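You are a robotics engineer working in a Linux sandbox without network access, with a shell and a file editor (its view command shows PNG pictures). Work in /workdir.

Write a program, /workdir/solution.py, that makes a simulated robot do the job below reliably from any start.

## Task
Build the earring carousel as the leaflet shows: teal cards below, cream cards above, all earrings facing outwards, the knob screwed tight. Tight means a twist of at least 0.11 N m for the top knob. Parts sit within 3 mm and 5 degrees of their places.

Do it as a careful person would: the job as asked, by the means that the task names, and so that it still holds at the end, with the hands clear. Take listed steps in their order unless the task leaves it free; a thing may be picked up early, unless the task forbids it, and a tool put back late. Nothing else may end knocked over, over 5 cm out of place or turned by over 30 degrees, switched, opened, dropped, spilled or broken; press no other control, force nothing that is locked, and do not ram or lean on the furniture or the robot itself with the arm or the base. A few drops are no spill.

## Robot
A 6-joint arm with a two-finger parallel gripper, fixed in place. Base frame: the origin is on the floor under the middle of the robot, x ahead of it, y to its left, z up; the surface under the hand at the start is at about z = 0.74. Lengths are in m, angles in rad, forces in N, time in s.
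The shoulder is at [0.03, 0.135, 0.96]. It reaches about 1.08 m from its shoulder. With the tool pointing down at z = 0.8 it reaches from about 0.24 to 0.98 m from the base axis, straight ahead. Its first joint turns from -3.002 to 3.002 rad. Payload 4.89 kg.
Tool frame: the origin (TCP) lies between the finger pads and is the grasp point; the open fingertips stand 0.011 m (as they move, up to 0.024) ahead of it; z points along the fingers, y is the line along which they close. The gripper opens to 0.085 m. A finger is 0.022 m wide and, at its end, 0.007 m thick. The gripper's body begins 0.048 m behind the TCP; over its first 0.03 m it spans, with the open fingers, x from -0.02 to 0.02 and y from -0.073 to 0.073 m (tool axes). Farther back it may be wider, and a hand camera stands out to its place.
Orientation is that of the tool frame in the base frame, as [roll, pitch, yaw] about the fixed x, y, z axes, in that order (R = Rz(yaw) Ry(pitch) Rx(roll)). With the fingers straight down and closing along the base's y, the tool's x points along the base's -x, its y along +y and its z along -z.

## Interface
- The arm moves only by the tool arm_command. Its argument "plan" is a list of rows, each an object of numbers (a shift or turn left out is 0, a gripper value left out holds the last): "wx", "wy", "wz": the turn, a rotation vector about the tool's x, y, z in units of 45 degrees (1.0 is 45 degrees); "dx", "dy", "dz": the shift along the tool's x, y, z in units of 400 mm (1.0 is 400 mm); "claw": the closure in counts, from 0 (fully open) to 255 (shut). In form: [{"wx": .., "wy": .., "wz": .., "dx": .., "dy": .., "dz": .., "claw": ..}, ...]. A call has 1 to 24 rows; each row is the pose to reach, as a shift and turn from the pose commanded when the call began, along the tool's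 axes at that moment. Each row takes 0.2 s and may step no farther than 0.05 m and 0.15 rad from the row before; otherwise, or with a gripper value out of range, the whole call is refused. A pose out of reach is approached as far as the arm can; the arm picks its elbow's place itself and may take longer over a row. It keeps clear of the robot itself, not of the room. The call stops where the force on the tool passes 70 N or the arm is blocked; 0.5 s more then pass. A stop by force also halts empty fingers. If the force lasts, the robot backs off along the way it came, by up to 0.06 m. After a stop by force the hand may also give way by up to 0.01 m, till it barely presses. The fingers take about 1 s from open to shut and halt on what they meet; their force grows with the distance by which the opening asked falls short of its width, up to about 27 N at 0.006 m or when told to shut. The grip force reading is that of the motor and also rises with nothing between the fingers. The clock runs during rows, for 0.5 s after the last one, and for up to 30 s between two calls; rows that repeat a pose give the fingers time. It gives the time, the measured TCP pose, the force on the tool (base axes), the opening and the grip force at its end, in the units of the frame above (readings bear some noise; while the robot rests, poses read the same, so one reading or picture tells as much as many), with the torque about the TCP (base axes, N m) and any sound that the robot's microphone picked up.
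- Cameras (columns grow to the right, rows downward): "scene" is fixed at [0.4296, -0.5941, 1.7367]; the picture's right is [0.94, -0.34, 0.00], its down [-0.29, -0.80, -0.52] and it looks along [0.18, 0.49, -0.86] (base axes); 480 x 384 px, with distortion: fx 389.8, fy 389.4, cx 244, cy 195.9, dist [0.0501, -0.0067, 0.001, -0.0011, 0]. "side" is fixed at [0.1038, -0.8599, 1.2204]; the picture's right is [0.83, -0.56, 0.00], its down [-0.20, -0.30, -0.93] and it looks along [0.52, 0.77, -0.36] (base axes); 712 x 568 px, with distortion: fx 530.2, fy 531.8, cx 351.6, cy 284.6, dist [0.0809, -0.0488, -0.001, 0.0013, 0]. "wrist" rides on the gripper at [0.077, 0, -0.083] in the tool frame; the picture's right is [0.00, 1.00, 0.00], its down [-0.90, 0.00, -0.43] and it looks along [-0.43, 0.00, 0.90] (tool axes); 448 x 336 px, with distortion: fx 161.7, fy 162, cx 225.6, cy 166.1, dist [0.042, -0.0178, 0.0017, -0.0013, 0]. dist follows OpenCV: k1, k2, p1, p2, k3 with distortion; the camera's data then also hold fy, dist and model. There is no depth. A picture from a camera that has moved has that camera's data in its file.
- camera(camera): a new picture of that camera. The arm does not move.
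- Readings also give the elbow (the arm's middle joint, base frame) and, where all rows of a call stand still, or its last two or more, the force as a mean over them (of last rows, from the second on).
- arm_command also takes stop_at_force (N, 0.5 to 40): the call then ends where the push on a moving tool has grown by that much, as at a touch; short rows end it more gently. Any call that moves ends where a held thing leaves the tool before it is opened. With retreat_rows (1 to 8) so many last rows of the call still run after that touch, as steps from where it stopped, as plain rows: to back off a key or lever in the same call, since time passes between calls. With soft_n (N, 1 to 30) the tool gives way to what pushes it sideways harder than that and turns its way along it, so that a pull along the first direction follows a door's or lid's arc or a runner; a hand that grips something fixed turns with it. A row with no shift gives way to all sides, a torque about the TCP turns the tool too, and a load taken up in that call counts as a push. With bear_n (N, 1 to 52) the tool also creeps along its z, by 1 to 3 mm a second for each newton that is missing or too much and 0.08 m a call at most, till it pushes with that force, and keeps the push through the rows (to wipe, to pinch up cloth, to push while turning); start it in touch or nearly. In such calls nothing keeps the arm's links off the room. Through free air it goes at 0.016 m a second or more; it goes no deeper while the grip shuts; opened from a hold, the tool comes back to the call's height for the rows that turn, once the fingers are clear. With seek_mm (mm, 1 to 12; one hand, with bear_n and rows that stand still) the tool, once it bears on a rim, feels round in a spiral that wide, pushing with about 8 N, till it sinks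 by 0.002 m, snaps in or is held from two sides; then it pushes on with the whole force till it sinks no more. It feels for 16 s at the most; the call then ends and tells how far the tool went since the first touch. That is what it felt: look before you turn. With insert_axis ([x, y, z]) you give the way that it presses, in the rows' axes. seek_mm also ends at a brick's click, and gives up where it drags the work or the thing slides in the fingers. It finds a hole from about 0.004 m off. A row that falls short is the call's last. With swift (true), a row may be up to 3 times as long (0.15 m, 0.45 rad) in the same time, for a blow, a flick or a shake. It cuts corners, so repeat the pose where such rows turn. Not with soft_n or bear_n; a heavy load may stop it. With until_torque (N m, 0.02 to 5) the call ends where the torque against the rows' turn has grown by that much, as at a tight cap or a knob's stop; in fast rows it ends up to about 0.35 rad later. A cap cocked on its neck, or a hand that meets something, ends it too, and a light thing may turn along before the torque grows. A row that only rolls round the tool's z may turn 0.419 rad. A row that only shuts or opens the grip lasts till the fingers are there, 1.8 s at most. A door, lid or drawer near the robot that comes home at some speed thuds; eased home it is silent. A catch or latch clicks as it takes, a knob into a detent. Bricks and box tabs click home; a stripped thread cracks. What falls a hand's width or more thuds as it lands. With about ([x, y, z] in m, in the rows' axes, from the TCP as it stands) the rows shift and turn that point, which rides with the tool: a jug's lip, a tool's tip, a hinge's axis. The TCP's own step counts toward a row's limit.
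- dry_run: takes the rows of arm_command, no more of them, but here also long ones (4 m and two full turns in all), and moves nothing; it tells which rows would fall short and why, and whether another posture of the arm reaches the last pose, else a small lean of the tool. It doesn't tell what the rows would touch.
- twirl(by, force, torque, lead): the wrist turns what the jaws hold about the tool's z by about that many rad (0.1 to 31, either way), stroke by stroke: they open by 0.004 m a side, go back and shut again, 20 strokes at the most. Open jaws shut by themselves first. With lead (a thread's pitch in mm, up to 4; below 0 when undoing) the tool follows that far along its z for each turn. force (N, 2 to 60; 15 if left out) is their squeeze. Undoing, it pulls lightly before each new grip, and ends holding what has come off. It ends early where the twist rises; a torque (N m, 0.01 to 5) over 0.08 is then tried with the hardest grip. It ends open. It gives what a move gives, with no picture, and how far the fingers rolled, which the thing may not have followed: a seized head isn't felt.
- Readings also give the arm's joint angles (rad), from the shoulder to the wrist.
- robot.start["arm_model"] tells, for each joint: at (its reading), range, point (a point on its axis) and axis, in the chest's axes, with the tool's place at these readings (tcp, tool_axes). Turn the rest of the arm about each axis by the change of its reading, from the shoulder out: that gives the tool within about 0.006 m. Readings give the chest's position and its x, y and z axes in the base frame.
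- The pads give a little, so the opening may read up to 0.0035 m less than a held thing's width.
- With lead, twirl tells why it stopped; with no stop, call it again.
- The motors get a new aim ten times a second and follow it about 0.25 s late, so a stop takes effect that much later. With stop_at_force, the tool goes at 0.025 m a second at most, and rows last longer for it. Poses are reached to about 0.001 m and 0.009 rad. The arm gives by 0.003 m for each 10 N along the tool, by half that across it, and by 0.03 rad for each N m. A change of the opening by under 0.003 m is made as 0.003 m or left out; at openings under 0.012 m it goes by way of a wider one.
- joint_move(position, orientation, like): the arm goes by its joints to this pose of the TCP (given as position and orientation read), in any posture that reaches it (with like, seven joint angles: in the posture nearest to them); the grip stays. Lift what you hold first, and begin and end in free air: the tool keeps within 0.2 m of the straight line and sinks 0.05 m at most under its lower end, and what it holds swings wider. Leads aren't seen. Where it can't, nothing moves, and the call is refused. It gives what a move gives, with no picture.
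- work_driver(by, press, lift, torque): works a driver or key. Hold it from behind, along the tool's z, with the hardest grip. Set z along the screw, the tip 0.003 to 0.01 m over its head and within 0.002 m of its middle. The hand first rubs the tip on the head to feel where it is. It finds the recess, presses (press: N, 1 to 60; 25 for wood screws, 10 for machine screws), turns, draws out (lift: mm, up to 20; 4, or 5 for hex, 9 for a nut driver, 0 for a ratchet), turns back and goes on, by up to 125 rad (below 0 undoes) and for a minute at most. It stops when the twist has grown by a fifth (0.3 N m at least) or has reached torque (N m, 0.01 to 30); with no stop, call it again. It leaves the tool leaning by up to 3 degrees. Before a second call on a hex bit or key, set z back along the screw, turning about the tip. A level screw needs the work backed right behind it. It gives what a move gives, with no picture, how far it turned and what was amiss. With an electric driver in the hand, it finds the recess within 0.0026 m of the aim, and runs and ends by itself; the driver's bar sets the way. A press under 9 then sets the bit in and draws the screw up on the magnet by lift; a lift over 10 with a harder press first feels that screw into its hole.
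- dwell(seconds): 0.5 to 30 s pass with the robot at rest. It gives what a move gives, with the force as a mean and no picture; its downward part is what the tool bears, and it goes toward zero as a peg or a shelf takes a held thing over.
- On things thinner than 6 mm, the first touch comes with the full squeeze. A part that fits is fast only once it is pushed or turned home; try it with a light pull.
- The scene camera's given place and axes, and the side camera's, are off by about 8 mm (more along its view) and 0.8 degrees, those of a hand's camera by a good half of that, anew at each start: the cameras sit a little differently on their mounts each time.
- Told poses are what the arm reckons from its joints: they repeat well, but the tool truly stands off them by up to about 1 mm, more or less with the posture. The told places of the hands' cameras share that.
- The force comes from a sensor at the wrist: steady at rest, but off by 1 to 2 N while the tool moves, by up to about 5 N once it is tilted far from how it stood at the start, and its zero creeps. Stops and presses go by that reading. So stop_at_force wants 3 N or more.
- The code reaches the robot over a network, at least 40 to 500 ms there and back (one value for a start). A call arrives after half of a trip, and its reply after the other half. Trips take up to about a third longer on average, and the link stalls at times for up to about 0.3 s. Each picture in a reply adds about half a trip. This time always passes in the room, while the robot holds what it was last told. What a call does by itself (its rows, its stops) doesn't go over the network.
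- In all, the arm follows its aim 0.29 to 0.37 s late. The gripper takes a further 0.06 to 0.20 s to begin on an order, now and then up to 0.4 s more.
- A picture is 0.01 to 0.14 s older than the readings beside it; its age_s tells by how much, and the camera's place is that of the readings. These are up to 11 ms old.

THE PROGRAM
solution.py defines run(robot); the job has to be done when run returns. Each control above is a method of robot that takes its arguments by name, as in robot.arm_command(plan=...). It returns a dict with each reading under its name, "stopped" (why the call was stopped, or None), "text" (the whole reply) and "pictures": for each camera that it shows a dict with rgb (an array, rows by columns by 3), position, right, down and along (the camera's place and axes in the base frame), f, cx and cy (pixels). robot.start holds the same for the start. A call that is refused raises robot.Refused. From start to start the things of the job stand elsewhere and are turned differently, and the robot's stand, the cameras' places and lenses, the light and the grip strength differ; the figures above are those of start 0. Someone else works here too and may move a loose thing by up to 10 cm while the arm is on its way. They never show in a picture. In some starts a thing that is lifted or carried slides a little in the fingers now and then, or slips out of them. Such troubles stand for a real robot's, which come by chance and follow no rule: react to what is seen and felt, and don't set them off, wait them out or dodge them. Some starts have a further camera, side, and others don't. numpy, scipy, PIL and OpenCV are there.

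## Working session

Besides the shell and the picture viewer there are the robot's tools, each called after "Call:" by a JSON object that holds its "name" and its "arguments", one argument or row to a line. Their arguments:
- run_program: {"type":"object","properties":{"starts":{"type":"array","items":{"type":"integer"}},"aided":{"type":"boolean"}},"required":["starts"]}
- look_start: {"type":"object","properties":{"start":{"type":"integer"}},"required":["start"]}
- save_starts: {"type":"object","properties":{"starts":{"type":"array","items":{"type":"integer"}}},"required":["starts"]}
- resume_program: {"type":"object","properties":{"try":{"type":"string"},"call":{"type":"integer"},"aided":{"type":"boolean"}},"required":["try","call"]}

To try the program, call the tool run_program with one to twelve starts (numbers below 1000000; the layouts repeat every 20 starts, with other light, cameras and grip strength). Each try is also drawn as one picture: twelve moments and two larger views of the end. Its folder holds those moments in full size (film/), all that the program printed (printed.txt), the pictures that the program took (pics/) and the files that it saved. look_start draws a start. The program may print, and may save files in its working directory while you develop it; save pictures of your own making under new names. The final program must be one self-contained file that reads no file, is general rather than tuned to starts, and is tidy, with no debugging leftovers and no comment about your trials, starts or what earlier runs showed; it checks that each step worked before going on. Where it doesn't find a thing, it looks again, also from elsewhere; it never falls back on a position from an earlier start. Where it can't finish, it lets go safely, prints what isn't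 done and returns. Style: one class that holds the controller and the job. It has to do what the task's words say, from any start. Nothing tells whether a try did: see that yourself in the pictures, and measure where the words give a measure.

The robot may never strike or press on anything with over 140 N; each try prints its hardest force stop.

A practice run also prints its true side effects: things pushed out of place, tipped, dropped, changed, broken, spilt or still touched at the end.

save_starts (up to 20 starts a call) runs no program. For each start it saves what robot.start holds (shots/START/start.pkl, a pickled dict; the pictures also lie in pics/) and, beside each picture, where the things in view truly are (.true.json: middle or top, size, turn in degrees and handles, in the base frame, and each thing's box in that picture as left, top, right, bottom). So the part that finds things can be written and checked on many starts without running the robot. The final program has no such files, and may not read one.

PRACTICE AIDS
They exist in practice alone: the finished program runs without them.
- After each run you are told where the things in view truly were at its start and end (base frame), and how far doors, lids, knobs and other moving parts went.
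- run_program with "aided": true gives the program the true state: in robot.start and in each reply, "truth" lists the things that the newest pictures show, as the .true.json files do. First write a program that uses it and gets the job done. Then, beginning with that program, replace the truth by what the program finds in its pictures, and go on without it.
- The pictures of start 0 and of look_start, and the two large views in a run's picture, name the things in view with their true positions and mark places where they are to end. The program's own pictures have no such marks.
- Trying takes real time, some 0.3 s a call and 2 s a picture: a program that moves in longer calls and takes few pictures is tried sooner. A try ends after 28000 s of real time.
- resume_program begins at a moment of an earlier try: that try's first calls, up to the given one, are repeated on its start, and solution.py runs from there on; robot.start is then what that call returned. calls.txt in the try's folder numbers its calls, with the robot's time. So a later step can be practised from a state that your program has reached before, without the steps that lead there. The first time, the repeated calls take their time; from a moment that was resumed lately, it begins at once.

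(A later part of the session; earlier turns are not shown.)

```bash
cd /workdir && ls && wc -l src/* && cat mk.sh && cat src/c_arm.py
```

```text
__pycache__
an.py
base.py
calls.py
dev_dry.py
dev_geo.py
dev_survey.py
dev_wrap.py
e.py
e1.py
e2.py
e3.py
e4.py
e5.py
e6.py
e7.py
e8.py
e9.py
ed.py
final.py
geo0.py
jl.py
lay
lg.sh
lr.sh
ls.sh
mc.py
mk.sh
mkexp.py
off.py
p1.py
p_a.txt
p_b.txt
pics
plan.py
pr1.py
runs
savelay.py
shots
show.py
solution.py
src
src_016
start0
t1.py
t10.py
t11.py
t12.py
t13.py
t14.py
t15.py
t16.py
t17.py
t18.py
t19.py
t2.py
t20.py
t21.py
t22.py
t23.py
t24.py
t25.py
t26.py
t27.py
t28.py
t29.py
t3.py
t30.py
t31.py
t32.py
t33.py
t34.py
t4.py
t5.py
t6.py
t7.py
t8.py
t9.py
t_map.py
t_seg.py
tl.py
v
vv.py
x1.txt
x_dry.py
   274 src/a_geom.py
   398 src/b_vision.py
   322 src/c_arm.py
   460 src/d_see.py
   548 src/e_job.py
  2002 total
cat src/*.py > final.py; python3 mkexp.py "$@"; python3 -m py_compile solution.py; python3 -m pyflakes final.py 2>/dev/null


# ------------------------------------------------------------------------------------------------ the robot and its job

UPPER_ARM, FOREARM, WRIST_ASIDE, WRIST_LINK, WRIST_TO_TCP = 0.425, 0.392, 0.127, 0.1, 0.242
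LINK_RADIUS = 0.05
ROLL_LIMIT = 2.9
# The higher the upper arm rises, the less it can swing before it meets the robot's body: rises, and their limits.
SWING_RIGHT = (0.64, 0.77, 1.02), (-2.5, -2.05, -1.75)
SWING_LEFT = (1.7, 1.8), (1.7, 0.5)
LEVEL = 55 * DEG
CAMERA_MOUNT = shift(0.077, 0, -0.083) @ turn(y=-25.5 * DEG) @ turn(z=QUARTER)
TABLE_HEIGHT = 0.74
TALLEST = 0.34
PEDESTAL = np.array([0.19, 0.19, 0.8])
ROWS_PER_CALL = 24
ROW_TURN = 0.125
ROW_KEYS = ("dx", "dy", "dz", "wx", "wy", "wz")
ROW_UNITS = np.array([0.4, 0.4, 0.4, np.pi / 4, np.pi / 4, np.pi / 4])
ROOM = 20 * MM
HOVER = 40 * MM
SPARE = 18 * MM
TILTS = np.array([0, 15, -15, 30, -30, 40, -40, 48]) * DEG
WIDE_TILTS = np.array([0, 25, -25, 45, -45, 60, -60, 70, -70]) * DEG
PUSH_TILTS = np.array([0, 20, -20, 42, -42]) * DEG
YAWS = np.arange(16) * np.pi / 8
ATTEMPTS = 8
PRESS_DEPTH = 3 * MM
FOOTHOLD, RUN_UP, STROKE = 10 * MM, 55 * MM, 70 * MM
TIGHT = 0.16
# How far a pose may be off along and about its axes: on the table, a card in its slot, and between the pads.
LOOSE = np.array([10 * MM, 10 * MM, 0, 0, 0, 5 * DEG])
SLACK = np.array([0.3 * MM, 1 * MM, 0.5 * MM, 0.5 * DEG, 1 * DEG, 0.5 * DEG])
SLIDE = np.array([0.3 * MM, 0.3 * MM, 3 * MM, 0, 0.5 * DEG, 5 * DEG])
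# Where to try next, in mm, when a part lands on a rim.
ROUND_OFFSETS = [(0, 0)] * 2 + [(r * np.cos(a), r * np.sin(a)) for r in (1.3, 2.6) for a in np.arange(0, 6, 1.05) + r]
CARD_OFFSETS = sorted(product((0, -1.9, 1.9), 1.5 * np.arange(-5, 6)), key=lambda at: 2.7 * abs(at[0]) + abs(at[1]))[:25]


class CarouselBuilder:
    """Controls the arm, keeps track of the things on the table and builds the carousel."""

    def __init__(self, robot):
        self.robot = robot
        self.reading = robot.start
        self.shoulder = np.add(robot.start["chest position"], robot.start["arm_model"]["point"][0])
        self.aim = self.tool()
        self.opening = FULL_OPENING
        self.mount = CAMERA_MOUNT
        self.gains = white_balance(pinhole(robot.start["pictures"]["wrist"]))
        self.last_view = None
        self.table = TABLE_HEIGHT
        self.things = []
        self.missed, self.poked = [], []
        self.edge, self.edge_length = shift(-1, 0, TABLE_HEIGHT) @ turn(z=np.pi), 0.0
        self.clutter_gap = np.zeros(MAP_SIZE)
        self.clutter_top = np.full(MAP_SIZE, TABLE_HEIGHT + TALLEST)
        self.held = None
        self.in_hand = None

    # -------------------------------------------------------------------------------------------- the arm

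    def tool(self):
        """The measured pose of the tool."""
        rotation = Rotation.from_euler("xyz", self.reading["orientation"]).as_rotvec()
        return shift(*self.reading["position"]) @ turn(*rotation)

    def wrist(self, pose):
        """The wrist at a tool pose: its place from the shoulder, the arm's swing, its link's way and its roll."""
        place = pose[:3, 3] - WRIST_TO_TCP * pose[:3, 2] - self.shoulder
        swing = np.arctan2(place[1], place[0]) - np.arcsin(min(WRIST_ASIDE / np.hypot(*place[:2]), 1))
        link = np.cross(pose[:3, 2], turn(z=swing)[:3, 1])
        return place, swing, link, np.arctan2(link @ pose[:3, 1], -link @ pose[:3, 0])

    def links(self, pose):
        """The arm at a tool pose: points along its links, its stretch and its wrist's roll. None if out of reach."""
        wrist, swing, link, roll = self.wrist(pose)
        ahead, left, up = turn(z=swing)[:3, :3].T
        bend = wrist - WRIST_LINK * unit(link)
        end = bend - WRIST_ASIDE * left
        span = np.linalg.norm(end)
        if not (np.hypot(*wrist[:2]) > 0.27 and np.linalg.norm(link) > 0.24 and 0.2 < span < 0.806):
            return None
        rise = np.arctan2(end[2], end @ ahead) + np.arccos((UPPER_ARM ** 2 + span ** 2 - FOREARM ** 2)
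                                                           / (2 * UPPER_ARM * span))
        elbow = UPPER_ARM * (np.cos(rise) * ahead + np.sin(rise) * up)
        forearm = end - elbow
        nod = np.arctan2(forearm @ ahead, forearm[2]) % (2 * np.pi) + np.arctan2(link[2], link @ ahead)
        if not (-1.0 < nod < 4.68 and np.interp(rise, *SWING_RIGHT) < swing < np.interp(rise, *SWING_LEFT)):
            return None
        bones = [(0.135 * left, elbow + 0.135 * left), (elbow, end), (end - 0.03 * left, bend),
                 (bend - 0.03 * unit(link), wrist), (wrist - 0.03 * pose[:3, 2], wrist + 0.04 * pose[:3, 2])]
        bones = [np.linspace(a, b, int(np.linalg.norm(b - a) / 0.02) + 2) + self.shoulder for a, b in bones]
        hand = apply(pose, [np.zeros(3), CAMERA_MOUNT[:3, 3]])
        if min(cdist(hand, np.vstack(bones[:2])).min(), cdist(hand[:, :2], [self.shoulder[:2]]).min() - 0.03) < 0.14:
            return None
        return SimpleNamespace(points=np.vstack(bones), span=span, roll=roll, fold=-pose[:3, 2] @ left)

    def can_reach(self, pose):
        """Whether the arm can take a pose. A hand that lies nearly level must also be able to tip there on the spot."""
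        if any(apart(pose, other, 3) < 0.05 and pose[:3, 2] @ other[:3, 2] > 0.9 for other in self.missed):
            return False
        shares = (1, 0.85, 0.7, 0.5, 0.3) if leaning(pose @ DOWN) > LEVEL else (1,)
        postures = (self.links(self.less_tipped(pose, share)) for share in shares)
        return all(posture and abs(posture.roll) < ROLL_LIMIT for posture in postures)

    def less_tipped(self, pose, share):
        return self.from_polar(self.polar(pose) * [1, 1, 1, 1, share, share]) if share < 1 else pose

    def plan_for(self, poses):
        """The rows that lead to these poses from the one last commanded. A turn may go on past the half."""
        steps = [step_between(self.aim, pose) for pose in poses]
        for before, step in zip(steps, steps[1:]):
            if np.linalg.norm(step[3:] - before[3:]) > np.pi:
                step[3:] -= 2 * np.pi * unit(step[3:])
        return [dict(zip(ROW_KEYS, (step / ROW_UNITS).tolist())) for step in steps]

    def drive(self, poses, openings=None, retrace=True, **options):
        """Runs the tool through these poses, one a row. Returns whether it went all the way without a touch."""
        rows = [(pose, opening) for a, b, opening in zip([self.aim] + poses, poses, openings or [None] * len(poses))
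                for pose in between(a, b, 48 * MM, 0.14)]
        for first in range(0, len(rows), ROWS_PER_CALL):
            batch, widths = map(list, zip(*rows[first:first + ROWS_PER_CALL]))
            plan = self.plan_for(batch)
            for row, opening in zip(plan, widths):
                if opening is not None:
                    self.opening, row["claw"] = opening, round(255 * (1 - opening / FULL_OPENING))
            self.reading = self.robot.arm_command(plan=plan, **options)
            stop = self.reading["stopped"]
            if stop and "as much as was asked" in stop:
                self.aim = nearest_on([self.aim] + batch, self.tool())
                return False
            if stop:
                self.aim = self.tool()
                raise RuntimeError(f"the arm {stop}")
            trail, self.aim = [self.aim] + batch, batch[-1]
            if self.held and not self.gripping(self.held):
                raise RuntimeError(f"the {self.held.name} has left the fingers")
            error = step_between(self.aim, self.tool())
            if np.linalg.norm(error[:3]) > 15 * MM or np.linalg.norm(error[3:]) > 4 * DEG:
                self.aim = self.tool()
                if retrace:
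                    self.missed.append(poses[-1])
                    reached = np.argmin([separation(self.aim, pose) for pose in trail[1:]])
                    self.drive(trail[reached::-1], retrace=False)
                raise RuntimeError("the arm did not get where it was sent")
            if not options and len(batch) > 3:
                # The commanded pose is only known by adding up the steps, so it is kept near the measured one.
                self.aim = self.aim @ nudge(error * np.where(np.abs(error) > [1.3 * MM] * 3 + [9e-3] * 3, 0.7, 0.2))
        return True

    def gripping(self, thing):
        """Whether the fingers stand about as far apart as they do on this thing."""
        return abs(self.reading["width"] - thing.model.width) < max(thing.model.width / 3, MM)

    def glide(self, target, stride=20 * MM, **options):
        """Moves in a straight line. Returns whether it went all the way."""
        return self.drive(between(self.aim, target, stride, ROW_TURN), **options)

    def rise(self, height, stride=20 * MM):
        self.glide(shift(z=height) @ self.aim, stride)

    def set_opening(self, opening):
        self.drive([self.aim] * 3, [opening] * 3)

    def within_reach(self, pose):
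        """The pose, drawn towards the middle of the arm's reach or stood more upright as far as it has to be."""
        if self.links(pose):
            return pose
        way = unit(np.r_[pose[:2, 3] - self.shoulder[:2], 0]) * np.sign(0.6 - np.hypot(*pose[:2, 3]))
        for k in range(1, 75):
            for option in shift(*4 * MM * k * way) @ pose, self.less_tipped(pose, max(1 - k / 50, 0)):
                if self.links(option):
                    return option
        return pose

    def polar(self, pose):
        """A pose as distance and bearing from the first joint, height, yaw as the wrist counts it, and lean."""
        x, y = pose[:2, 3] - self.shoulder[:2]
        axis = np.cross(pose[:3, 2], [0, 0, 1])
        lean = unit(axis) * np.arctan2(np.linalg.norm(axis), -pose[2, 2])
        _, swing, _, roll = self.wrist(pose)
        yaw = swing - roll + wrap(heading(turn(*-lean) @ pose @ DOWN) - swing + roll)
        return np.r_[np.hypot(x, y), np.arctan2(y, x), pose[2, 3], yaw, apply(turn(z=-yaw), lean)[:2]]

    def from_polar(self, point):
        distance, bearing, z, yaw, *lean = point
        x, y = self.shoulder[:2] + distance * np.array([np.cos(bearing), np.sin(bearing)])
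        return shift(x, y, z) @ turn(z=yaw) @ turn(*lean) @ DOWN

    def along(self, corners, stride):
        """Poses along a path that is straight between polar corners, eased at both ends."""
        points = resample(corners, np.arange(len(corners)), np.linspace(0, len(corners) - 1, 4 * len(corners) + 20))
        fine = [self.within_reach(self.from_polar(point)) for point in points]
        steps = np.array([step_between(a, b) for a, b in zip(fine, fine[1:])])
        rows = np.r_[0, np.cumsum(np.maximum(np.linalg.norm(steps[:, :3], axis=1) / stride,
                                             np.linalg.norm(steps[:, 3:], axis=1) / ROW_TURN) + 1e-9)]
        count = int(rows[-1]) + 3
        pace = np.cumsum(np.minimum(1, 0.4 * np.minimum(np.arange(1, count + 1), np.arange(count, 0, -1))))
        return [self.within_reach(self.from_polar(point)) for point in resample(points, rows, pace / pace[-1] * rows[-1])]

    def route(self, thing, start, end):
        """A level path for a thing between two points: over bare table, in easy reach and no farther back than need be."""
        room = np.minimum(self.room(thing), 1.05 - np.linalg.norm(MAP_POINTS - self.shoulder[:2], axis=-1))
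        cost = (1 + 10 * np.maximum(1 - room / (thing.model.radius + 2.5 * ROOM), 0) ** 2
                + 15 * (self.beyond_edge(MAP_POINTS) < min(self.beyond_edge(start), self.beyond_edge(end)) - ROOM))
        if thing is not self.held:
            cost += 200 * np.maximum(1 - room / thing.model.extent, 0)
        return cheapest_path(cost, start[:2], end[:2])

    def stations(self, origin, target):
        """Polar points of the way between two poses, before heights are chosen. A load keeps over bare table."""
        start, end = self.polar(origin), self.polar(target)
        turning = np.linalg.norm((end - start)[3:])
        for pose in origin, target:
            if leaning(pose @ DOWN) > LEVEL and turning > 0.3 and apart(origin, target) > MM:
                via = self.less_tipped(pose, 0.3)
                return np.vstack([self.stations(origin, via), self.stations(via, target)])
        shares = np.linspace(0, 1, int(max(apart(origin, target) / 0.015, turning / 0.15)) + 3)
        points = resample([start, end], [0, 1], shares)
        if self.held and apart(origin, target) > 30 * MM:
            centre = apply(self.in_hand, self.held.model.centre)
            path = self.route(self.held, apply(origin, centre), apply(target, centre))
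            lengths = lengths_along(path)
            points[:, 3:] = resample([start[3:], end[3:]], [0.1, 0.9], shares)
            for point, place in zip(points, resample(path, lengths, shares * lengths[-1])):
                x, y = place - self.from_polar(point)[:2, :3] @ centre - self.shoulder[:2]
                point[:2] = np.hypot(x, y), np.arctan2(y, x)
        return points

    def rehearse(self, path):
        """Has the robot check a path without moving. The end of one that falls short is shunned from then on."""
        poses = path[::-(len(path) // ROWS_PER_CALL + 1)][::-1]
        if self.robot.dry_run(plan=self.plan_for(poses)).get("would fall short"):
            self.missed.append(path[-1])
            raise RuntimeError("the arm can't get there")

    def travel(self, target, opening=None):
        """Goes to the target, on the way no higher than it takes to keep clear."""
        opening = self.opening if opening is None else opening
        widest, obstacles = max(self.opening, opening), self.obstacles(self.held)
        ends = [(pose, self.gaps(pose, width, obstacles, loaded=True))
                for pose, width in ((self.aim, self.opening), (target, opening))]
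        points = self.stations(self.aim, target)
        for point in points[1:-1]:
            pose = self.from_polar(point)
            least = np.min([np.minimum(gaps - MM + 0.15 * separation(pose, end), 0.75 * ROOM) for end, gaps in ends], axis=0)
            for point[2] in np.arange(point[2], max(point[2] + MM, self.table + 0.5), 10 * MM):
                if np.all(self.gaps(self.within_reach(self.from_polar(point)), widest, obstacles, loaded=True) > least):
                    break
        heights = ndimage.maximum_filter1d(points[:, 2], 3)
        points[:, 2] = np.minimum(np.maximum.accumulate(heights), np.maximum.accumulate(heights[::-1])[::-1])
        corners = np.vstack([self.polar(self.aim), points, self.polar(target)])
        path = self.along(corners, (35 if self.held else 45) * MM) + [target]
        self.rehearse(path)
        clear = np.argmax([pose[2, 3] > points[0, 2] - 10 * MM for pose in path])
        self.drive(path, [self.opening] * clear + [opening] * (len(path) - clear))

    # -------------------------------------------------------------------------------------------- keeping clear

    def obstacles(self, but=None):
        points = [apply(thing.pose, thing.model.skin) for thing in self.things if thing is not but]
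        return cKDTree(np.vstack(points + [np.zeros((1, 3))]))

    def beyond_edge(self, points):
        """How far points lie beyond the table's near edge."""
        return (points[..., :2] - self.edge[:2, 3]) @ self.edge[:2, 0]

    def table_top(self):
        """The cells of the map that lie on the table and under no clutter."""
        sideways = np.abs((MAP_POINTS - self.edge[:2, 3]) @ self.edge[:2, 1])
        return (self.clutter_gap > 0) & (self.beyond_edge(MAP_POINTS) < 0) & (sideways < self.edge_length / 2)

    def room(self, but=None):
        """For each cell of the map, how far it is to anything but bare table; below zero inside such a thing."""
        bare = self.table_top()
        for thing in self.things:
            if thing is not but:
                bare &= ~hull_of(apply(thing.pose, thing.model.skin))
        return depth_within(bare)

    def gaps(self, pose, opening, obstacles, loaded=False):
        """Margins at a pose: of reach, of fingers, hand, arm and load to the things, of all to furniture and clutter."""
        posture, hand = self.links(pose), hand_shape(round(opening / MM))
        arm = posture.points if posture else apply(pose, [[0, 0, -WRIST_TO_TCP]])
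        # Fingertips may come close to what a part stands on, so they count as a little higher than they are.
        fingers, body = apply(pose, hand.fingers) + [0, 0, 6 * MM], apply(pose, hand.body)
        load = body[:1]
        if loaded and self.held:
            load = apply(pose @ self.in_hand, self.held.model.skin[::3])
            load = np.vstack([load, load - [0, 0, self.held.model.sag]])

        def to_things(points, radius=0.0):
            return obstacles.query(points, distance_upper_bound=ROOM + radius)[0].min() - radius

        def to_furniture(points, radius=0.0):
            to_table = apply(inverse(self.edge), points)[:, ::2].max(axis=1)
            return np.minimum(to_table, (np.abs(points) - PEDESTAL).max(axis=1)).min() - radius

        def to_clutter(points, radius=0.0):
            cells = cells_of(points)
            return np.maximum(self.clutter_gap[cells], points[:, 2] - self.clutter_top[cells]).min() - radius

        whole = np.vstack([fingers, body, load])
        return np.minimum(ROOM, [1 if posture else -1,
                                 to_things(fingers), to_things(body), to_things(arm, LINK_RADIUS), to_things(load),
                                 *(min(to(whole), to(arm, LINK_RADIUS)) for to in (to_furniture, to_clutter))])

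    def effort(self, pose, opening, obstacles, leeway=0.0):
        """How awkward a pose is; infinite if it can't be taken. Clutter is mapped too large: leeway allows for it."""
        if not self.can_reach(pose):
            return np.inf
        gaps, posture = self.gaps(pose, opening, obstacles), self.links(pose)
        if min(gaps[:-1].min(), gaps[-1] + leeway) < 4 * MM:
            return np.inf
        return (2 * np.sum((1 - gaps / ROOM) ** 2) + 0.3 * max(abs(posture.roll) - 2, 0)
                + 10 * max(0.33 - posture.span, 0, posture.span - 0.77, posture.fold - 0.65))

    def detour(self, pose):
        """A small cost for the way from where the hand is."""
        change = np.abs(self.polar(pose) - self.polar(self.aim))
        return 0.06 * change[3] + 0.3 * change[:3].sum()
```

```bash
cd /workdir && cat src/e_job.py | head -420
```

```text
    # -------------------------------------------------------------------------------------------- handling

    def grips(self, thing):
        """Ways to hold a thing, as (tool pose in its frame, lean). Its axis runs through the ends of the pads."""
        model, card = thing.model, "card" in thing.name
        hand = hand_shape(round((model.width + SPARE) / MM))
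        points, own = np.vstack([hand.fingers, hand.body]), cKDTree(model.skin)
        frame, hold, least, yaws, tilts = np.eye(4), model.hold, 0.0, [-QUARTER, QUARTER] if card else YAWS, TILTS
        if not card and leaning(thing.pose) > 40 * DEG:
            # A part that has tipped over is taken across its waist, from just above what it lies on.
            waist, ground = apply(thing.pose, [0, 0, model.waist]), apply(thing.pose, model.skin)[:, 2].min()
            frame = inverse(thing.pose) @ shift(*waist[:2], ground) @ turn(z=np.arctan2(*thing.pose[1::-1, 2]))
            hold, least, tilts = 2 * MM, waist[2] - ground, WIDE_TILTS
            yaws = YAWS if leaning(thing.pose) > 175 * DEG else [0, np.pi]
        for yaw, tilt in product(yaws, tilts):
            height = max(hold + 12 * MM * np.cos(tilt) + 11 * MM * abs(np.sin(tilt)), least)
            grip = frame @ hand_at([0, 0, height], yaw, tilt) @ shift(z=12 * MM - fingertip(model.width))
            if own.query(apply(grip, points), distance_upper_bound=ROOM)[0].min() > 4 * MM:
                yield grip, tilt

    def approach(self, thing, distance):
        """The shift from a grip to where the hand comes from: above, but along a card's face or an overhanging disc."""
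        axis, way = thing.pose[:3, 2], np.array([0.0, 0.0, 1.0])
        if "tier" in thing.name and axis[2] < 0:
            way = unit(way - axis[2] * axis)
        return shift(*distance * (axis if "card" in thing.name else way))

    def choose_grip(self, thing, goals, liking, leeway=0.0):
        """The easiest grip with which a thing can be taken and brought to one of the goals: cost, grip, goal's index."""
        obstacles, efforts = self.obstacles(thing), {}

        def effort(pose, opening):
            key = tuple(pose[:3].round(3).ravel())
            if key not in efforts:
                free = self.can_reach(shift(z=HOVER) @ pose)
                efforts[key] = self.effort(pose, opening, obstacles, leeway) if free else np.inf
            return efforts[key]

        best = np.inf, None, None
        for grip, tilt in self.grips(thing):
            cost, start = liking(tilt), thing.pose @ grip
            if cost < best[0]:
                cost += effort(start, self.opening_for(thing)) + self.detour(start)
            if cost < best[0] and leaning(thing.pose) > 10 * DEG:
                cost += effort(self.approach(thing, HOVER) @ start, self.opening_for(thing))
            for index, goal in enumerate(goals if cost < best[0] else []):
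                end = goal @ grip
                if abs(end[2, 1]) < 0.2 and end[2, 2] < -0.3:
                    total = cost + effort(end, self.opening_for(thing, True)) + 3 * max(end[2, 2] + 0.65, 0)
                    total += 0.06 * abs(self.polar(end)[3] - self.polar(start)[3])
                    if total < best[0]:
                        best = total, grip, index
        return best

    def opening_for(self, thing, placing=False):
        """How wide the fingers are before a grip, or after it. Round a card in a tier there is little room."""
        narrow = "card" in thing.name and (placing or thing.base and "tier" in thing.base.name)
        return 13 * MM if narrow else thing.model.width + SPARE

    def grasp(self, thing, grip):
        """Closes the fingers on a thing. One that stands upright is measured on the way down."""
        if grip is None:
            raise RuntimeError(f"there is no clear way to take the {thing.name}")
        views, card, standing = [], "card" in thing.name, self.stands(thing)
        for height in [HOVER] if card else [3.5 * HOVER, HOVER]:
            self.travel(self.within_reach(self.approach(thing, height) @ thing.pose @ grip), self.opening_for(thing))
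            if standing:
                views.append(self.snap())
                measured = self.bearer(thing)
                measured.lost |= not self.measure(measured, views, LOOSE / 10 if thing.base else LOOSE, 0.4)
            for other in self.things:
                if other.lost:
                    raise RuntimeError(f"the {other.name} is not where it was")
        self.glide(self.approach(thing, HOVER - 8 * MM) @ thing.pose @ grip)
        arrived = self.glide(thing.pose @ grip, 5 * MM, stop_at_force=6)
        if arrived:
            self.set_opening(0.0)
        if not (arrived and self.gripping(thing)):
            thing.lost = True
            self.set_opening(self.opening_for(thing))
            self.glide(self.approach(thing, HOVER) @ self.aim)
            raise RuntimeError(f"the fingers did not close on the {thing.name}")

    def pick(self, thing, grip):
        """Takes a thing and lifts it clear."""
        self.grasp(thing, grip)
        source, base, stood = thing.pose, thing.base, self.stands(thing)
        self.held, self.in_hand, thing.base = thing, centred(inverse(self.tool()) @ source), None
        self.rise(SLOT_DEPTH + thing.model.sag + 5 * MM if "card" in thing.name else HOVER, 8 * MM)
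        if stood and "card" not in thing.name:
            self.check_hold(self.snap())
            if self.held_height(source) < HOVER - 6 * MM and base is None:
                self.set_down(source)
                raise RuntimeError(f"the {thing.name} slid in the fingers")

    def check_hold(self, view):
        """Measures how an upright held part sits between the pads, in case it has slid or turned."""
        thing, start = self.held, self.held.pose
        across = start[:3, :3].T @ view.tool[:3, 1]
        contact = shift(z=(thing.model.hold + thing.model.height) / 2) @ turn(z=np.arctan2(-across[0], across[1]))
        before = self.fit([thing], [view], np.zeros(6), (2,))[1]
        best = before + 2, start
        for sag in np.arange(0, min(thing.model.height - thing.model.hold, 30 * MM), 6 * MM):
            thing.pose = shift(z=-sag) @ start
            motion, confirmed, expected = self.fit([thing], [view], SLIDE, (6, 3, 2, 2), start @ contact)
            if confirmed > max(0.4 * expected, best[0]):
                best = confirmed, motion @ thing.pose
            if confirmed > 0.85 * expected:
                break
        # A small change in height is more likely an error of sight than a slide.
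        rise = best[1][2, 3] - start[2, 3]
        thing.pose = shift(z=-rise * (rise > -1.5 * MM)) @ best[1]
        self.in_hand = inverse(view.tool) @ thing.pose

    def holding_at(self, pose, height=0.0):
        """The tool's pose that puts the held thing at a height above a pose."""
        return shift(z=height) @ pose @ inverse(self.in_hand)

    def held_height(self, pose):
        return (self.tool() @ self.in_hand)[2, 3] - pose[2, 3]

    def let_go(self, pose, base):
        thing, self.held = self.held, None
        thing.pose, thing.base = pose, base
        self.set_opening(self.opening_for(thing, True))
        self.rise(HOVER)

    def free_spots(self, thing):
        """Roomy points on the bare table in easy reach, the best first. Being near the thing counts a little."""
        points, room = MAP_POINTS[::10, ::10].reshape(-1, 2), self.room(thing)[::10, ::10].ravel()
        merit = (np.minimum(room, 0.15) - 0.3 * np.abs(np.linalg.norm(points - self.shoulder[:2], axis=1) - 0.55)
                 - 0.1 * np.linalg.norm(points - thing.pose[:2, 3], axis=1))
        return [[*point, self.table] for point in points[np.argsort(-merit)[:30:10]]]

    def set_down(self, pose):
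        """Lowers the held thing to a pose until it or the fingers touch, and lets go."""
        if apart(self.aim, self.holding_at(pose)) > 3 * MM or abs(leaning(self.aim) - leaning(self.holding_at(pose))) > 3 * DEG:
            self.travel(self.holding_at(pose, self.held.model.sag + 12 * MM))
        self.glide(self.holding_at(pose, -2 * MM), 3 * MM, stop_at_force=4)
        self.let_go(pose, None)

    def hover_over(self, carrier, seat, height):
        """Brings the held thing over its seat and measures both afresh. Returns the seat's pose as seen from there."""
        for attempt in range(3):
            self.travel(self.holding_at(carrier.pose @ seat, height))
            view = self.snap()
            if "card" not in self.held.name:
                self.check_hold(view)
            centre = carrier.pose[:3, 3]
            if self.measure(carrier, [view], LOOSE / 10, 0.27):
                goal = carrier.pose @ seat
                self.displace(carrier, shift(*centre - carrier.pose[:3, 3]))
                return goal
            self.find_again(self.bearer(carrier))
        raise RuntimeError(f"the {carrier.name} can't be made out")

    def enter(self, carrier, seat, rim, depth, offsets, force):
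        """Lowers the held thing until it is so deep past a rim, whose height over the seat is given.

        Where it lands on the rim, it is measured again and tried a little aside. Returns where it is heading.
        """
        landings, hover = {}, rim + self.held.model.sag + 5 * MM
        for offset in offsets:
            if landings and min(landings.values()) < max(landings.values()) - depth:
                offset = min(landings, key=landings.get)
            goal = self.hover_over(carrier, seat, hover) @ shift(*np.multiply(offset, MM))
            if self.glide(self.holding_at(goal, rim + 3 * MM), 4 * MM, stop_at_force=force + 2):
                self.glide(self.holding_at(goal, rim - depth - 4 * MM), 1.6 * MM, stop_at_force=force)
            height = self.tool()[2, 3]
            if height < max([self.holding_at(goal, rim)[2, 3], *landings.values()]) - depth:
                return goal
            landings[offset] = height
            self.rise(hover - self.held_height(goal))
        raise RuntimeError(f"the {self.held.name} does not go in")

    def slot_in(self, carrier, seat):
        """Puts the held card into a slot of a rack or tier."""
        goal = self.enter(carrier, seat, SLOT_DEPTH, 5 * MM, CARD_OFFSETS, 3)
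        self.glide(self.holding_at(goal, 0.5 * MM), 2 * MM, stop_at_force=5)
        self.let_go(carrier.pose @ seat, carrier)

    # -------------------------------------------------------------------------------------------- things that lie awkwardly

    def move_part(self, thing, leeway):
        """Puts a part on an open place, as nearly upright as one grip allows. Returns whether a grip was found."""
        yaws, lean, stood = [turn(z=yaw) for yaw in YAWS[::2]], leaning(thing.pose), self.stands(thing)
        choices = [yaws + [yaw @ turn(x=np.pi) for yaw in yaws if thing.name in ("ring", "spacer")]]
        if lean > 40 * DEG:
            roll = np.arctan2(thing.pose[2, 1], -thing.pose[2, 0])
            if "tier" in thing.name:
                # Set down on its rim, a tier settles upright. Failing that, it is turned with its hub towards the robot.
                choices += [[yaw @ turn(y=rest * DEG) @ turn(z=roll) for yaw in yaws] for rest in (20, 35)]
                choices.append([turn(z=yaw) @ turn(y=lean) @ turn(z=roll) for yaw in np.pi + TILTS[:5]])
            else:
                choices.append([yaw @ turn(y=QUARTER) @ turn(z=roll + more) for yaw in yaws for more in YAWS])
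        for attitudes in choices:
            goals = [resting(thing.model, turn(z=np.arctan2(spot[1], spot[0])) @ attitude, spot)
                     for spot in self.free_spots(thing) for attitude in attitudes]
            _, grip, index = self.choose_grip(thing, [shift(z=10 * MM) @ goal for goal in goals], lambda tilt: 0.0, leeway)
            if grip is not None:
                self.pick(thing, grip)
                self.set_down(goals[index])
                thing.lost = not stood
                return True
        return False

    def rack_seats(self, card):
        """The empty slots of both racks as (rack, seat), with the card facing either way."""
        return [(rack, seat @ turn(z=yaw)) for rack in self.things if rack.name == "rack"
                for seat in self.free_seats(rack, card) for yaw in (0, np.pi)]

    def move_card(self, card, leeway):
        """Stands a card in a rack. Returns whether a grip was found."""
        seats = [(rack, seat) for rack, seat in self.rack_seats(card) if apart(card.pose, rack.pose @ seat) > 20 * MM]
        _, grip, index = self.choose_grip(card, [rack.pose @ seat for rack, seat in seats], abs, leeway)
        if grip is not None:
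            self.pick(card, grip)
            self.slot_in(*seats[index])
        return grip is not None

    def lay_flat(self):
        """Lays the held card on the open table, face up, by leaning it back on its lower edge."""
        card = self.held
        goals = [resting(card.model, turn(z=yaw) @ turn(y=-35 * DEG), spot) for spot in self.free_spots(card) for yaw in YAWS]
        obstacles = self.obstacles(card)
        self.set_down(min(goals, key=lambda goal: self.effort(self.holding_at(goal), 30 * MM, obstacles)
                          + self.detour(self.holding_at(goal))))
        card.lost = True

    def drag(self, card, motions, spots):
        """Presses the shut fingers on a spot of a card and takes it through as many motions as there is room for.

        Returns whether any spot served.
        """
        obstacles, best = self.obstacles(card), (np.inf, [])
        for tilt, spot, yaw in product(PUSH_TILTS, spots, YAWS + np.arctan2(*card.pose[1::-1, 2])):
            start = pointing_at(apply(card.pose, spot) + [0, 0, MM], yaw, tilt)
            path = [motion @ start for motion in motions]
            cost = 30 * np.linalg.norm(spot - spots[0]) + 4 * abs(tilt) + self.detour(start)
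            if cost - len(path) / 2 < best[0] and self.can_reach(shift(z=HOVER) @ start):
                efforts = list(takewhile(np.isfinite, (self.effort(pose, 0.0, obstacles, 20 * MM) for pose in path[::3])))
                path = path[:3 * len(efforts)]
                if len(path) >= min(5, len(motions)):
                    best = min(best, (cost + np.mean(efforts) - len(path) / 2, path), key=lambda option: option[0])
        path = best[1]
        if path:
            self.travel(shift(z=HOVER / 2) @ path[0], 0.0)
            self.glide(shift(z=self.table - apply(path[0], hand_shape(0).fingers)[:, 2].min()) @ path[0], 3 * MM, stop_at_force=3)
            level = shift(z=self.aim[2, 3] - path[0][2, 3] - PRESS_DEPTH)
            self.drive([level @ path[0]] * 2, stop_at_force=20)
            self.drive([level @ pose for pose in path], stop_at_force=12)
            card.pose = self.aim @ inverse(level @ path[0]) @ card.pose
            self.rise(HOVER, 8 * MM)
        return bool(path)

    def shove(self, card, points, spots):
        """Slides a card along a level path."""
        lengths = lengths_along(points)
        places = resample(points, lengths, np.linspace(0, lengths[-1], int(lengths[-1] / (4 * MM)) + 2))[:72]
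        return self.drag(card, [shift(*place - places[0]) for place in places], spots)

    def swivel(self, card, angle, spots):
        """Turns a flat card. It is kept sliding in small circles, so that it takes little twist."""
        centre, angles = middle(card), np.linspace(0, angle, int(abs(angle) / 0.03) + 5)
        circling = [10 * MM * np.array([np.cos(0.4 * k) - 1, np.sin(0.4 * k), 0]) for k in range(len(angles))]
        return self.drag(card, [shift(*centre + aside) @ turn(z=a) @ shift(*-centre) for a, aside in zip(angles, circling)], spots)

    def strokes(self, thing):
        """Level strokes against a thing's rim, as (cost, fingertip's frame), the most promising first."""
        obstacles, room, skin = self.obstacles(thing), self.room(thing), apply(thing.pose, thing.model.skin)
        found = []
        for bearing in YAWS:
            way = turn(z=bearing)[:3, 0]
            rubbing = np.mean([np.sum(obstacles.query(skin + way * run + [0, 0, MM], distance_upper_bound=3 * MM)[0] < 1)
                               for run in np.arange(5, 50, 8) * MM])
            end = middle(thing) + STROKE * way
            cost = rubbing / 8 - min(room[cells_of(end)], 50 * MM) / (25 * MM)
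            cost += 20 * max(np.linalg.norm((end - self.shoulder)[:2]) - 0.85, 0)
            if self.beyond_edge(end) > -30 * MM:
                continue
            for aside, depth in product(np.linspace(-0.9, 0.9, 7) * thing.model.radius, (9 * MM, 4 * MM)):
                frame = shift(*middle(thing)[:2]) @ turn(z=bearing) @ shift(y=aside)
                band = apply(inverse(frame), skin)
                band = band[np.abs(band[:, 1]) < 6 * MM]
                if len(band):
                    rim = band[band[:, 0] < band[:, 0].min() + 4 * MM]
                    frame = frame @ shift(rim[:, 0].min(), 0, max(rim[:, 2].max() - depth, self.table))
                    tried = sum(separation(frame, other) < 25 * MM for other in self.poked)
                    found.append((cost + 1.7 * abs(aside) / thing.model.radius + 4 * MM / depth + 2 * tried, frame))
        return sorted(found, key=lambda stroke: stroke[0])

    def poke(self, thing):
        """Pushes a thing by its rim with the shut fingers, the way that frees it best. Returns whether there was one."""
        obstacles, own, hand = self.obstacles(thing), cKDTree(apply(thing.pose, thing.model.skin)), hand_shape(0)

        def clear(pose, others, points):
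            return others.query(apply(pose, points), distance_upper_bound=ROOM)[0].min() > 2.5 * MM

        def passable(pose):
            return clear(pose, obstacles, hand.fingers) and np.isfinite(self.effort(pose, 0.0, obstacles, 20 * MM))

        best = np.inf, None, None
        for (cost, frame), tilt, yaw in product(self.strokes(thing), PUSH_TILTS, YAWS[::4]):
            cost += 2 * abs(tilt)
            if cost < best[0]:
                path = [frame @ pointing_at([run, 0, 0], yaw, tilt) for run in np.arange(-20 * MM, STROKE, 8 * MM)]
                path = list(takewhile(passable, path)) if clear(path[0], own, np.vstack([hand.fingers, hand.body])) else []
                if len(path) > 3 and passable(shift(z=HOVER / 2) @ path[0]):
                    cost += 3 - len(path) / 4 + self.detour(path[0])
                    best = min(best, (cost, frame, path), key=lambda option: option[0])
        _, frame, path = best
        if path:
            self.poked.append(frame)
            self.travel(shift(z=HOVER / 2) @ path[0], 0.0)
            self.glide(path[0], 3 * MM, stop_at_force=3)
            self.glide(self.aim @ inverse(path[0]) @ path[-1], 4 * MM, stop_at_force=5)
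            thing.pose, thing.lost = shift(*(self.aim - frame)[:2, 3]) @ thing.pose, True
            self.glide(shift(*-4 * MM * frame[:3, 0]) @ self.aim)
            self.rise(HOVER)
        return bool(path)

    def overhang(self, card, goals, liking):
        """The best pose for a flat card with its top over the table's edge, to be taken to one of the goals from."""
        def cost(pose):
            card.pose = pose
            return self.choose_grip(card, goals, liking)[0]

        tipped = turn(y=QUARTER) @ turn(z=np.pi * (card.pose[2, 0] > 0))
        lying = resting(card.model, tipped, [0, 0, MM])
        start, room, best = card.pose, self.room(card), (np.inf, None)
        places = [self.edge @ shift(-FOOTHOLD, y) for y in np.arange(-0.475, 0.48, 0.025) * self.edge_length]
        places = [place for place in places if room[cells_of(apply(place, [-0.075, 0, 0]))] > 0.06]
        for skew, place in product(np.array([0, 15, -15]) * DEG, sorted(places, key=lambda place: apart(place, start))):
            total = 2 * apart(place, start) + 6 * abs(skew)
            for error in -7 * DEG, 7 * DEG:
                total += cost(place @ turn(z=skew + error) @ lying) / 2 if total < best[0] else np.inf
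            best = min(best, (total, place @ turn(z=skew) @ lying), key=lambda option: option[0])
        card.pose = start
        return best[1]

    def slide_card(self, card, goals, liking):
        """Slides a card that can't be gripped: into the open, up to the table's edge, and at last part way over it."""
        if apply(card.pose, card.model.skin)[:, 2].max() > self.table + 7 * MM:
            return self.poke(card)
        goal = self.overhang(card, goals, liking)
        if goal is None:
            goals = [rack.pose @ seat for rack, seat in self.rack_seats(card)]
            goal = self.overhang(card, goals, liking)
        spots = [np.array([0, y, z]) * MM for y in (0, -16, 16) for z in (34, 20, 48, 9, 59)]
        for _ in range(12 if goal is not None else 0):
            start, end = card.pose, apply(goal, card.model.centre)
            angle = wrap(np.arctan2(*goal[1::-1, 2]) - np.arctan2(*card.pose[1::-1, 2]))
            if np.linalg.norm(end - middle(card)) > RUN_UP + 25 * MM:
                moved = self.shove(card, self.route(card, middle(card), end - RUN_UP * self.edge[:3, 0]), spots)
            elif abs(angle) > 7 * DEG:
                moved = self.swivel(card, angle, spots)
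            else:
                moved = self.shove(card, np.array([middle(card), end])[:, :2], spots[1:2])
            if moved:
                planned = separation(start, card.pose)
                card.lost = not self.measure(card, [self.look_at([card], 0.2)])
                self.find_lost()
                if self.choose_grip(card, goals, liking)[1] is not None:
                    return True
            if not moved or separation(start, card.pose) < 0.3 * planned - 5 * MM:
                return self.poke(card)
        return False

    def fetch(self, thing, carrier, seats, liking):
        """Picks a thing up for one of a carrier's seats and returns that seat. Where no grip serves, moves it first."""
        for _ in range(8):
            self.find_lost()
            goals, card = [carrier.pose @ seat for seat in seats], "card" in thing.name
            for leeway in 0.0, 30 * MM:
                if card or self.stands(thing):
                    _, grip, index = self.choose_grip(thing, goals, liking, leeway)
                    if grip is not None:
                        self.pick(thing, grip)
                        return seats[index]
                if self.move_card(thing, leeway) if card else self.move_part(thing, leeway):
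                    break
            else:
                if thing.base or not (self.slide_card(thing, goals, liking) if card else self.poke(thing)):
                    break
        raise RuntimeError(f"there is no clear way to take the {thing.name}")

    def recover(self):
        """Empties the hand and brings it into free air after a setback."""
        thing = self.held
        if thing and self.gripping(thing):
            foot = self.named("foot")
            threaded = apart(self.aim @ self.in_hand, foot.pose) < 15 * MM
            self.rise(max(SLOT_DEPTH, threaded * (foot.model.height + HOVER - self.held_height(foot.pose))), 8 * MM)
            if "card" in thing.name:
                self.lay_flat()
            else:
                self.set_down(shift(*self.free_spots(thing)[0]) @ turn(z=heading(self.aim @ self.in_hand)))
                thing.lost = True
        else:
            if thing:
                self.held, thing.pose, thing.lost = None, self.aim @ self.in_hand, True
            self.set_opening(min(self.reading["width"] + SPARE, FULL_OPENING))
            if self.can_reach(shift(z=HOVER) @ self.aim):
                self.rise(HOVER)

    # -------------------------------------------------------------------------------------------- the job

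    def check_seated(self, thing):
        """Looks at a part that should be in its place. If it is not seen there, it counts as lost."""
        views = []
        for _ in range(3):
            views.append(self.look_at([thing], 0.2 + 0.8 * thing.model.radius, views))
            self.measure(self.bearer(thing), views[-1:])
            if "tier" in thing.name:
                self.measure(thing, views[-1:], LOOSE * [0.03, 0.03, 0, 0, 0, 1])
            spread = SLACK if "card" in thing.name else [0.3 * MM, 0.3 * MM, 5 * MM, 0, 0, 0]
            motion, confirmed, expected = self.fit([thing], views[-1:], spread, (6, 3, 2, 2))
            off = step_between(thing.pose, motion @ thing.pose)
            if confirmed > 0.4 * expected + 4 and np.linalg.norm(off[:3]) < 3 * MM and np.linalg.norm(off[3:]) < 5 * DEG:
```

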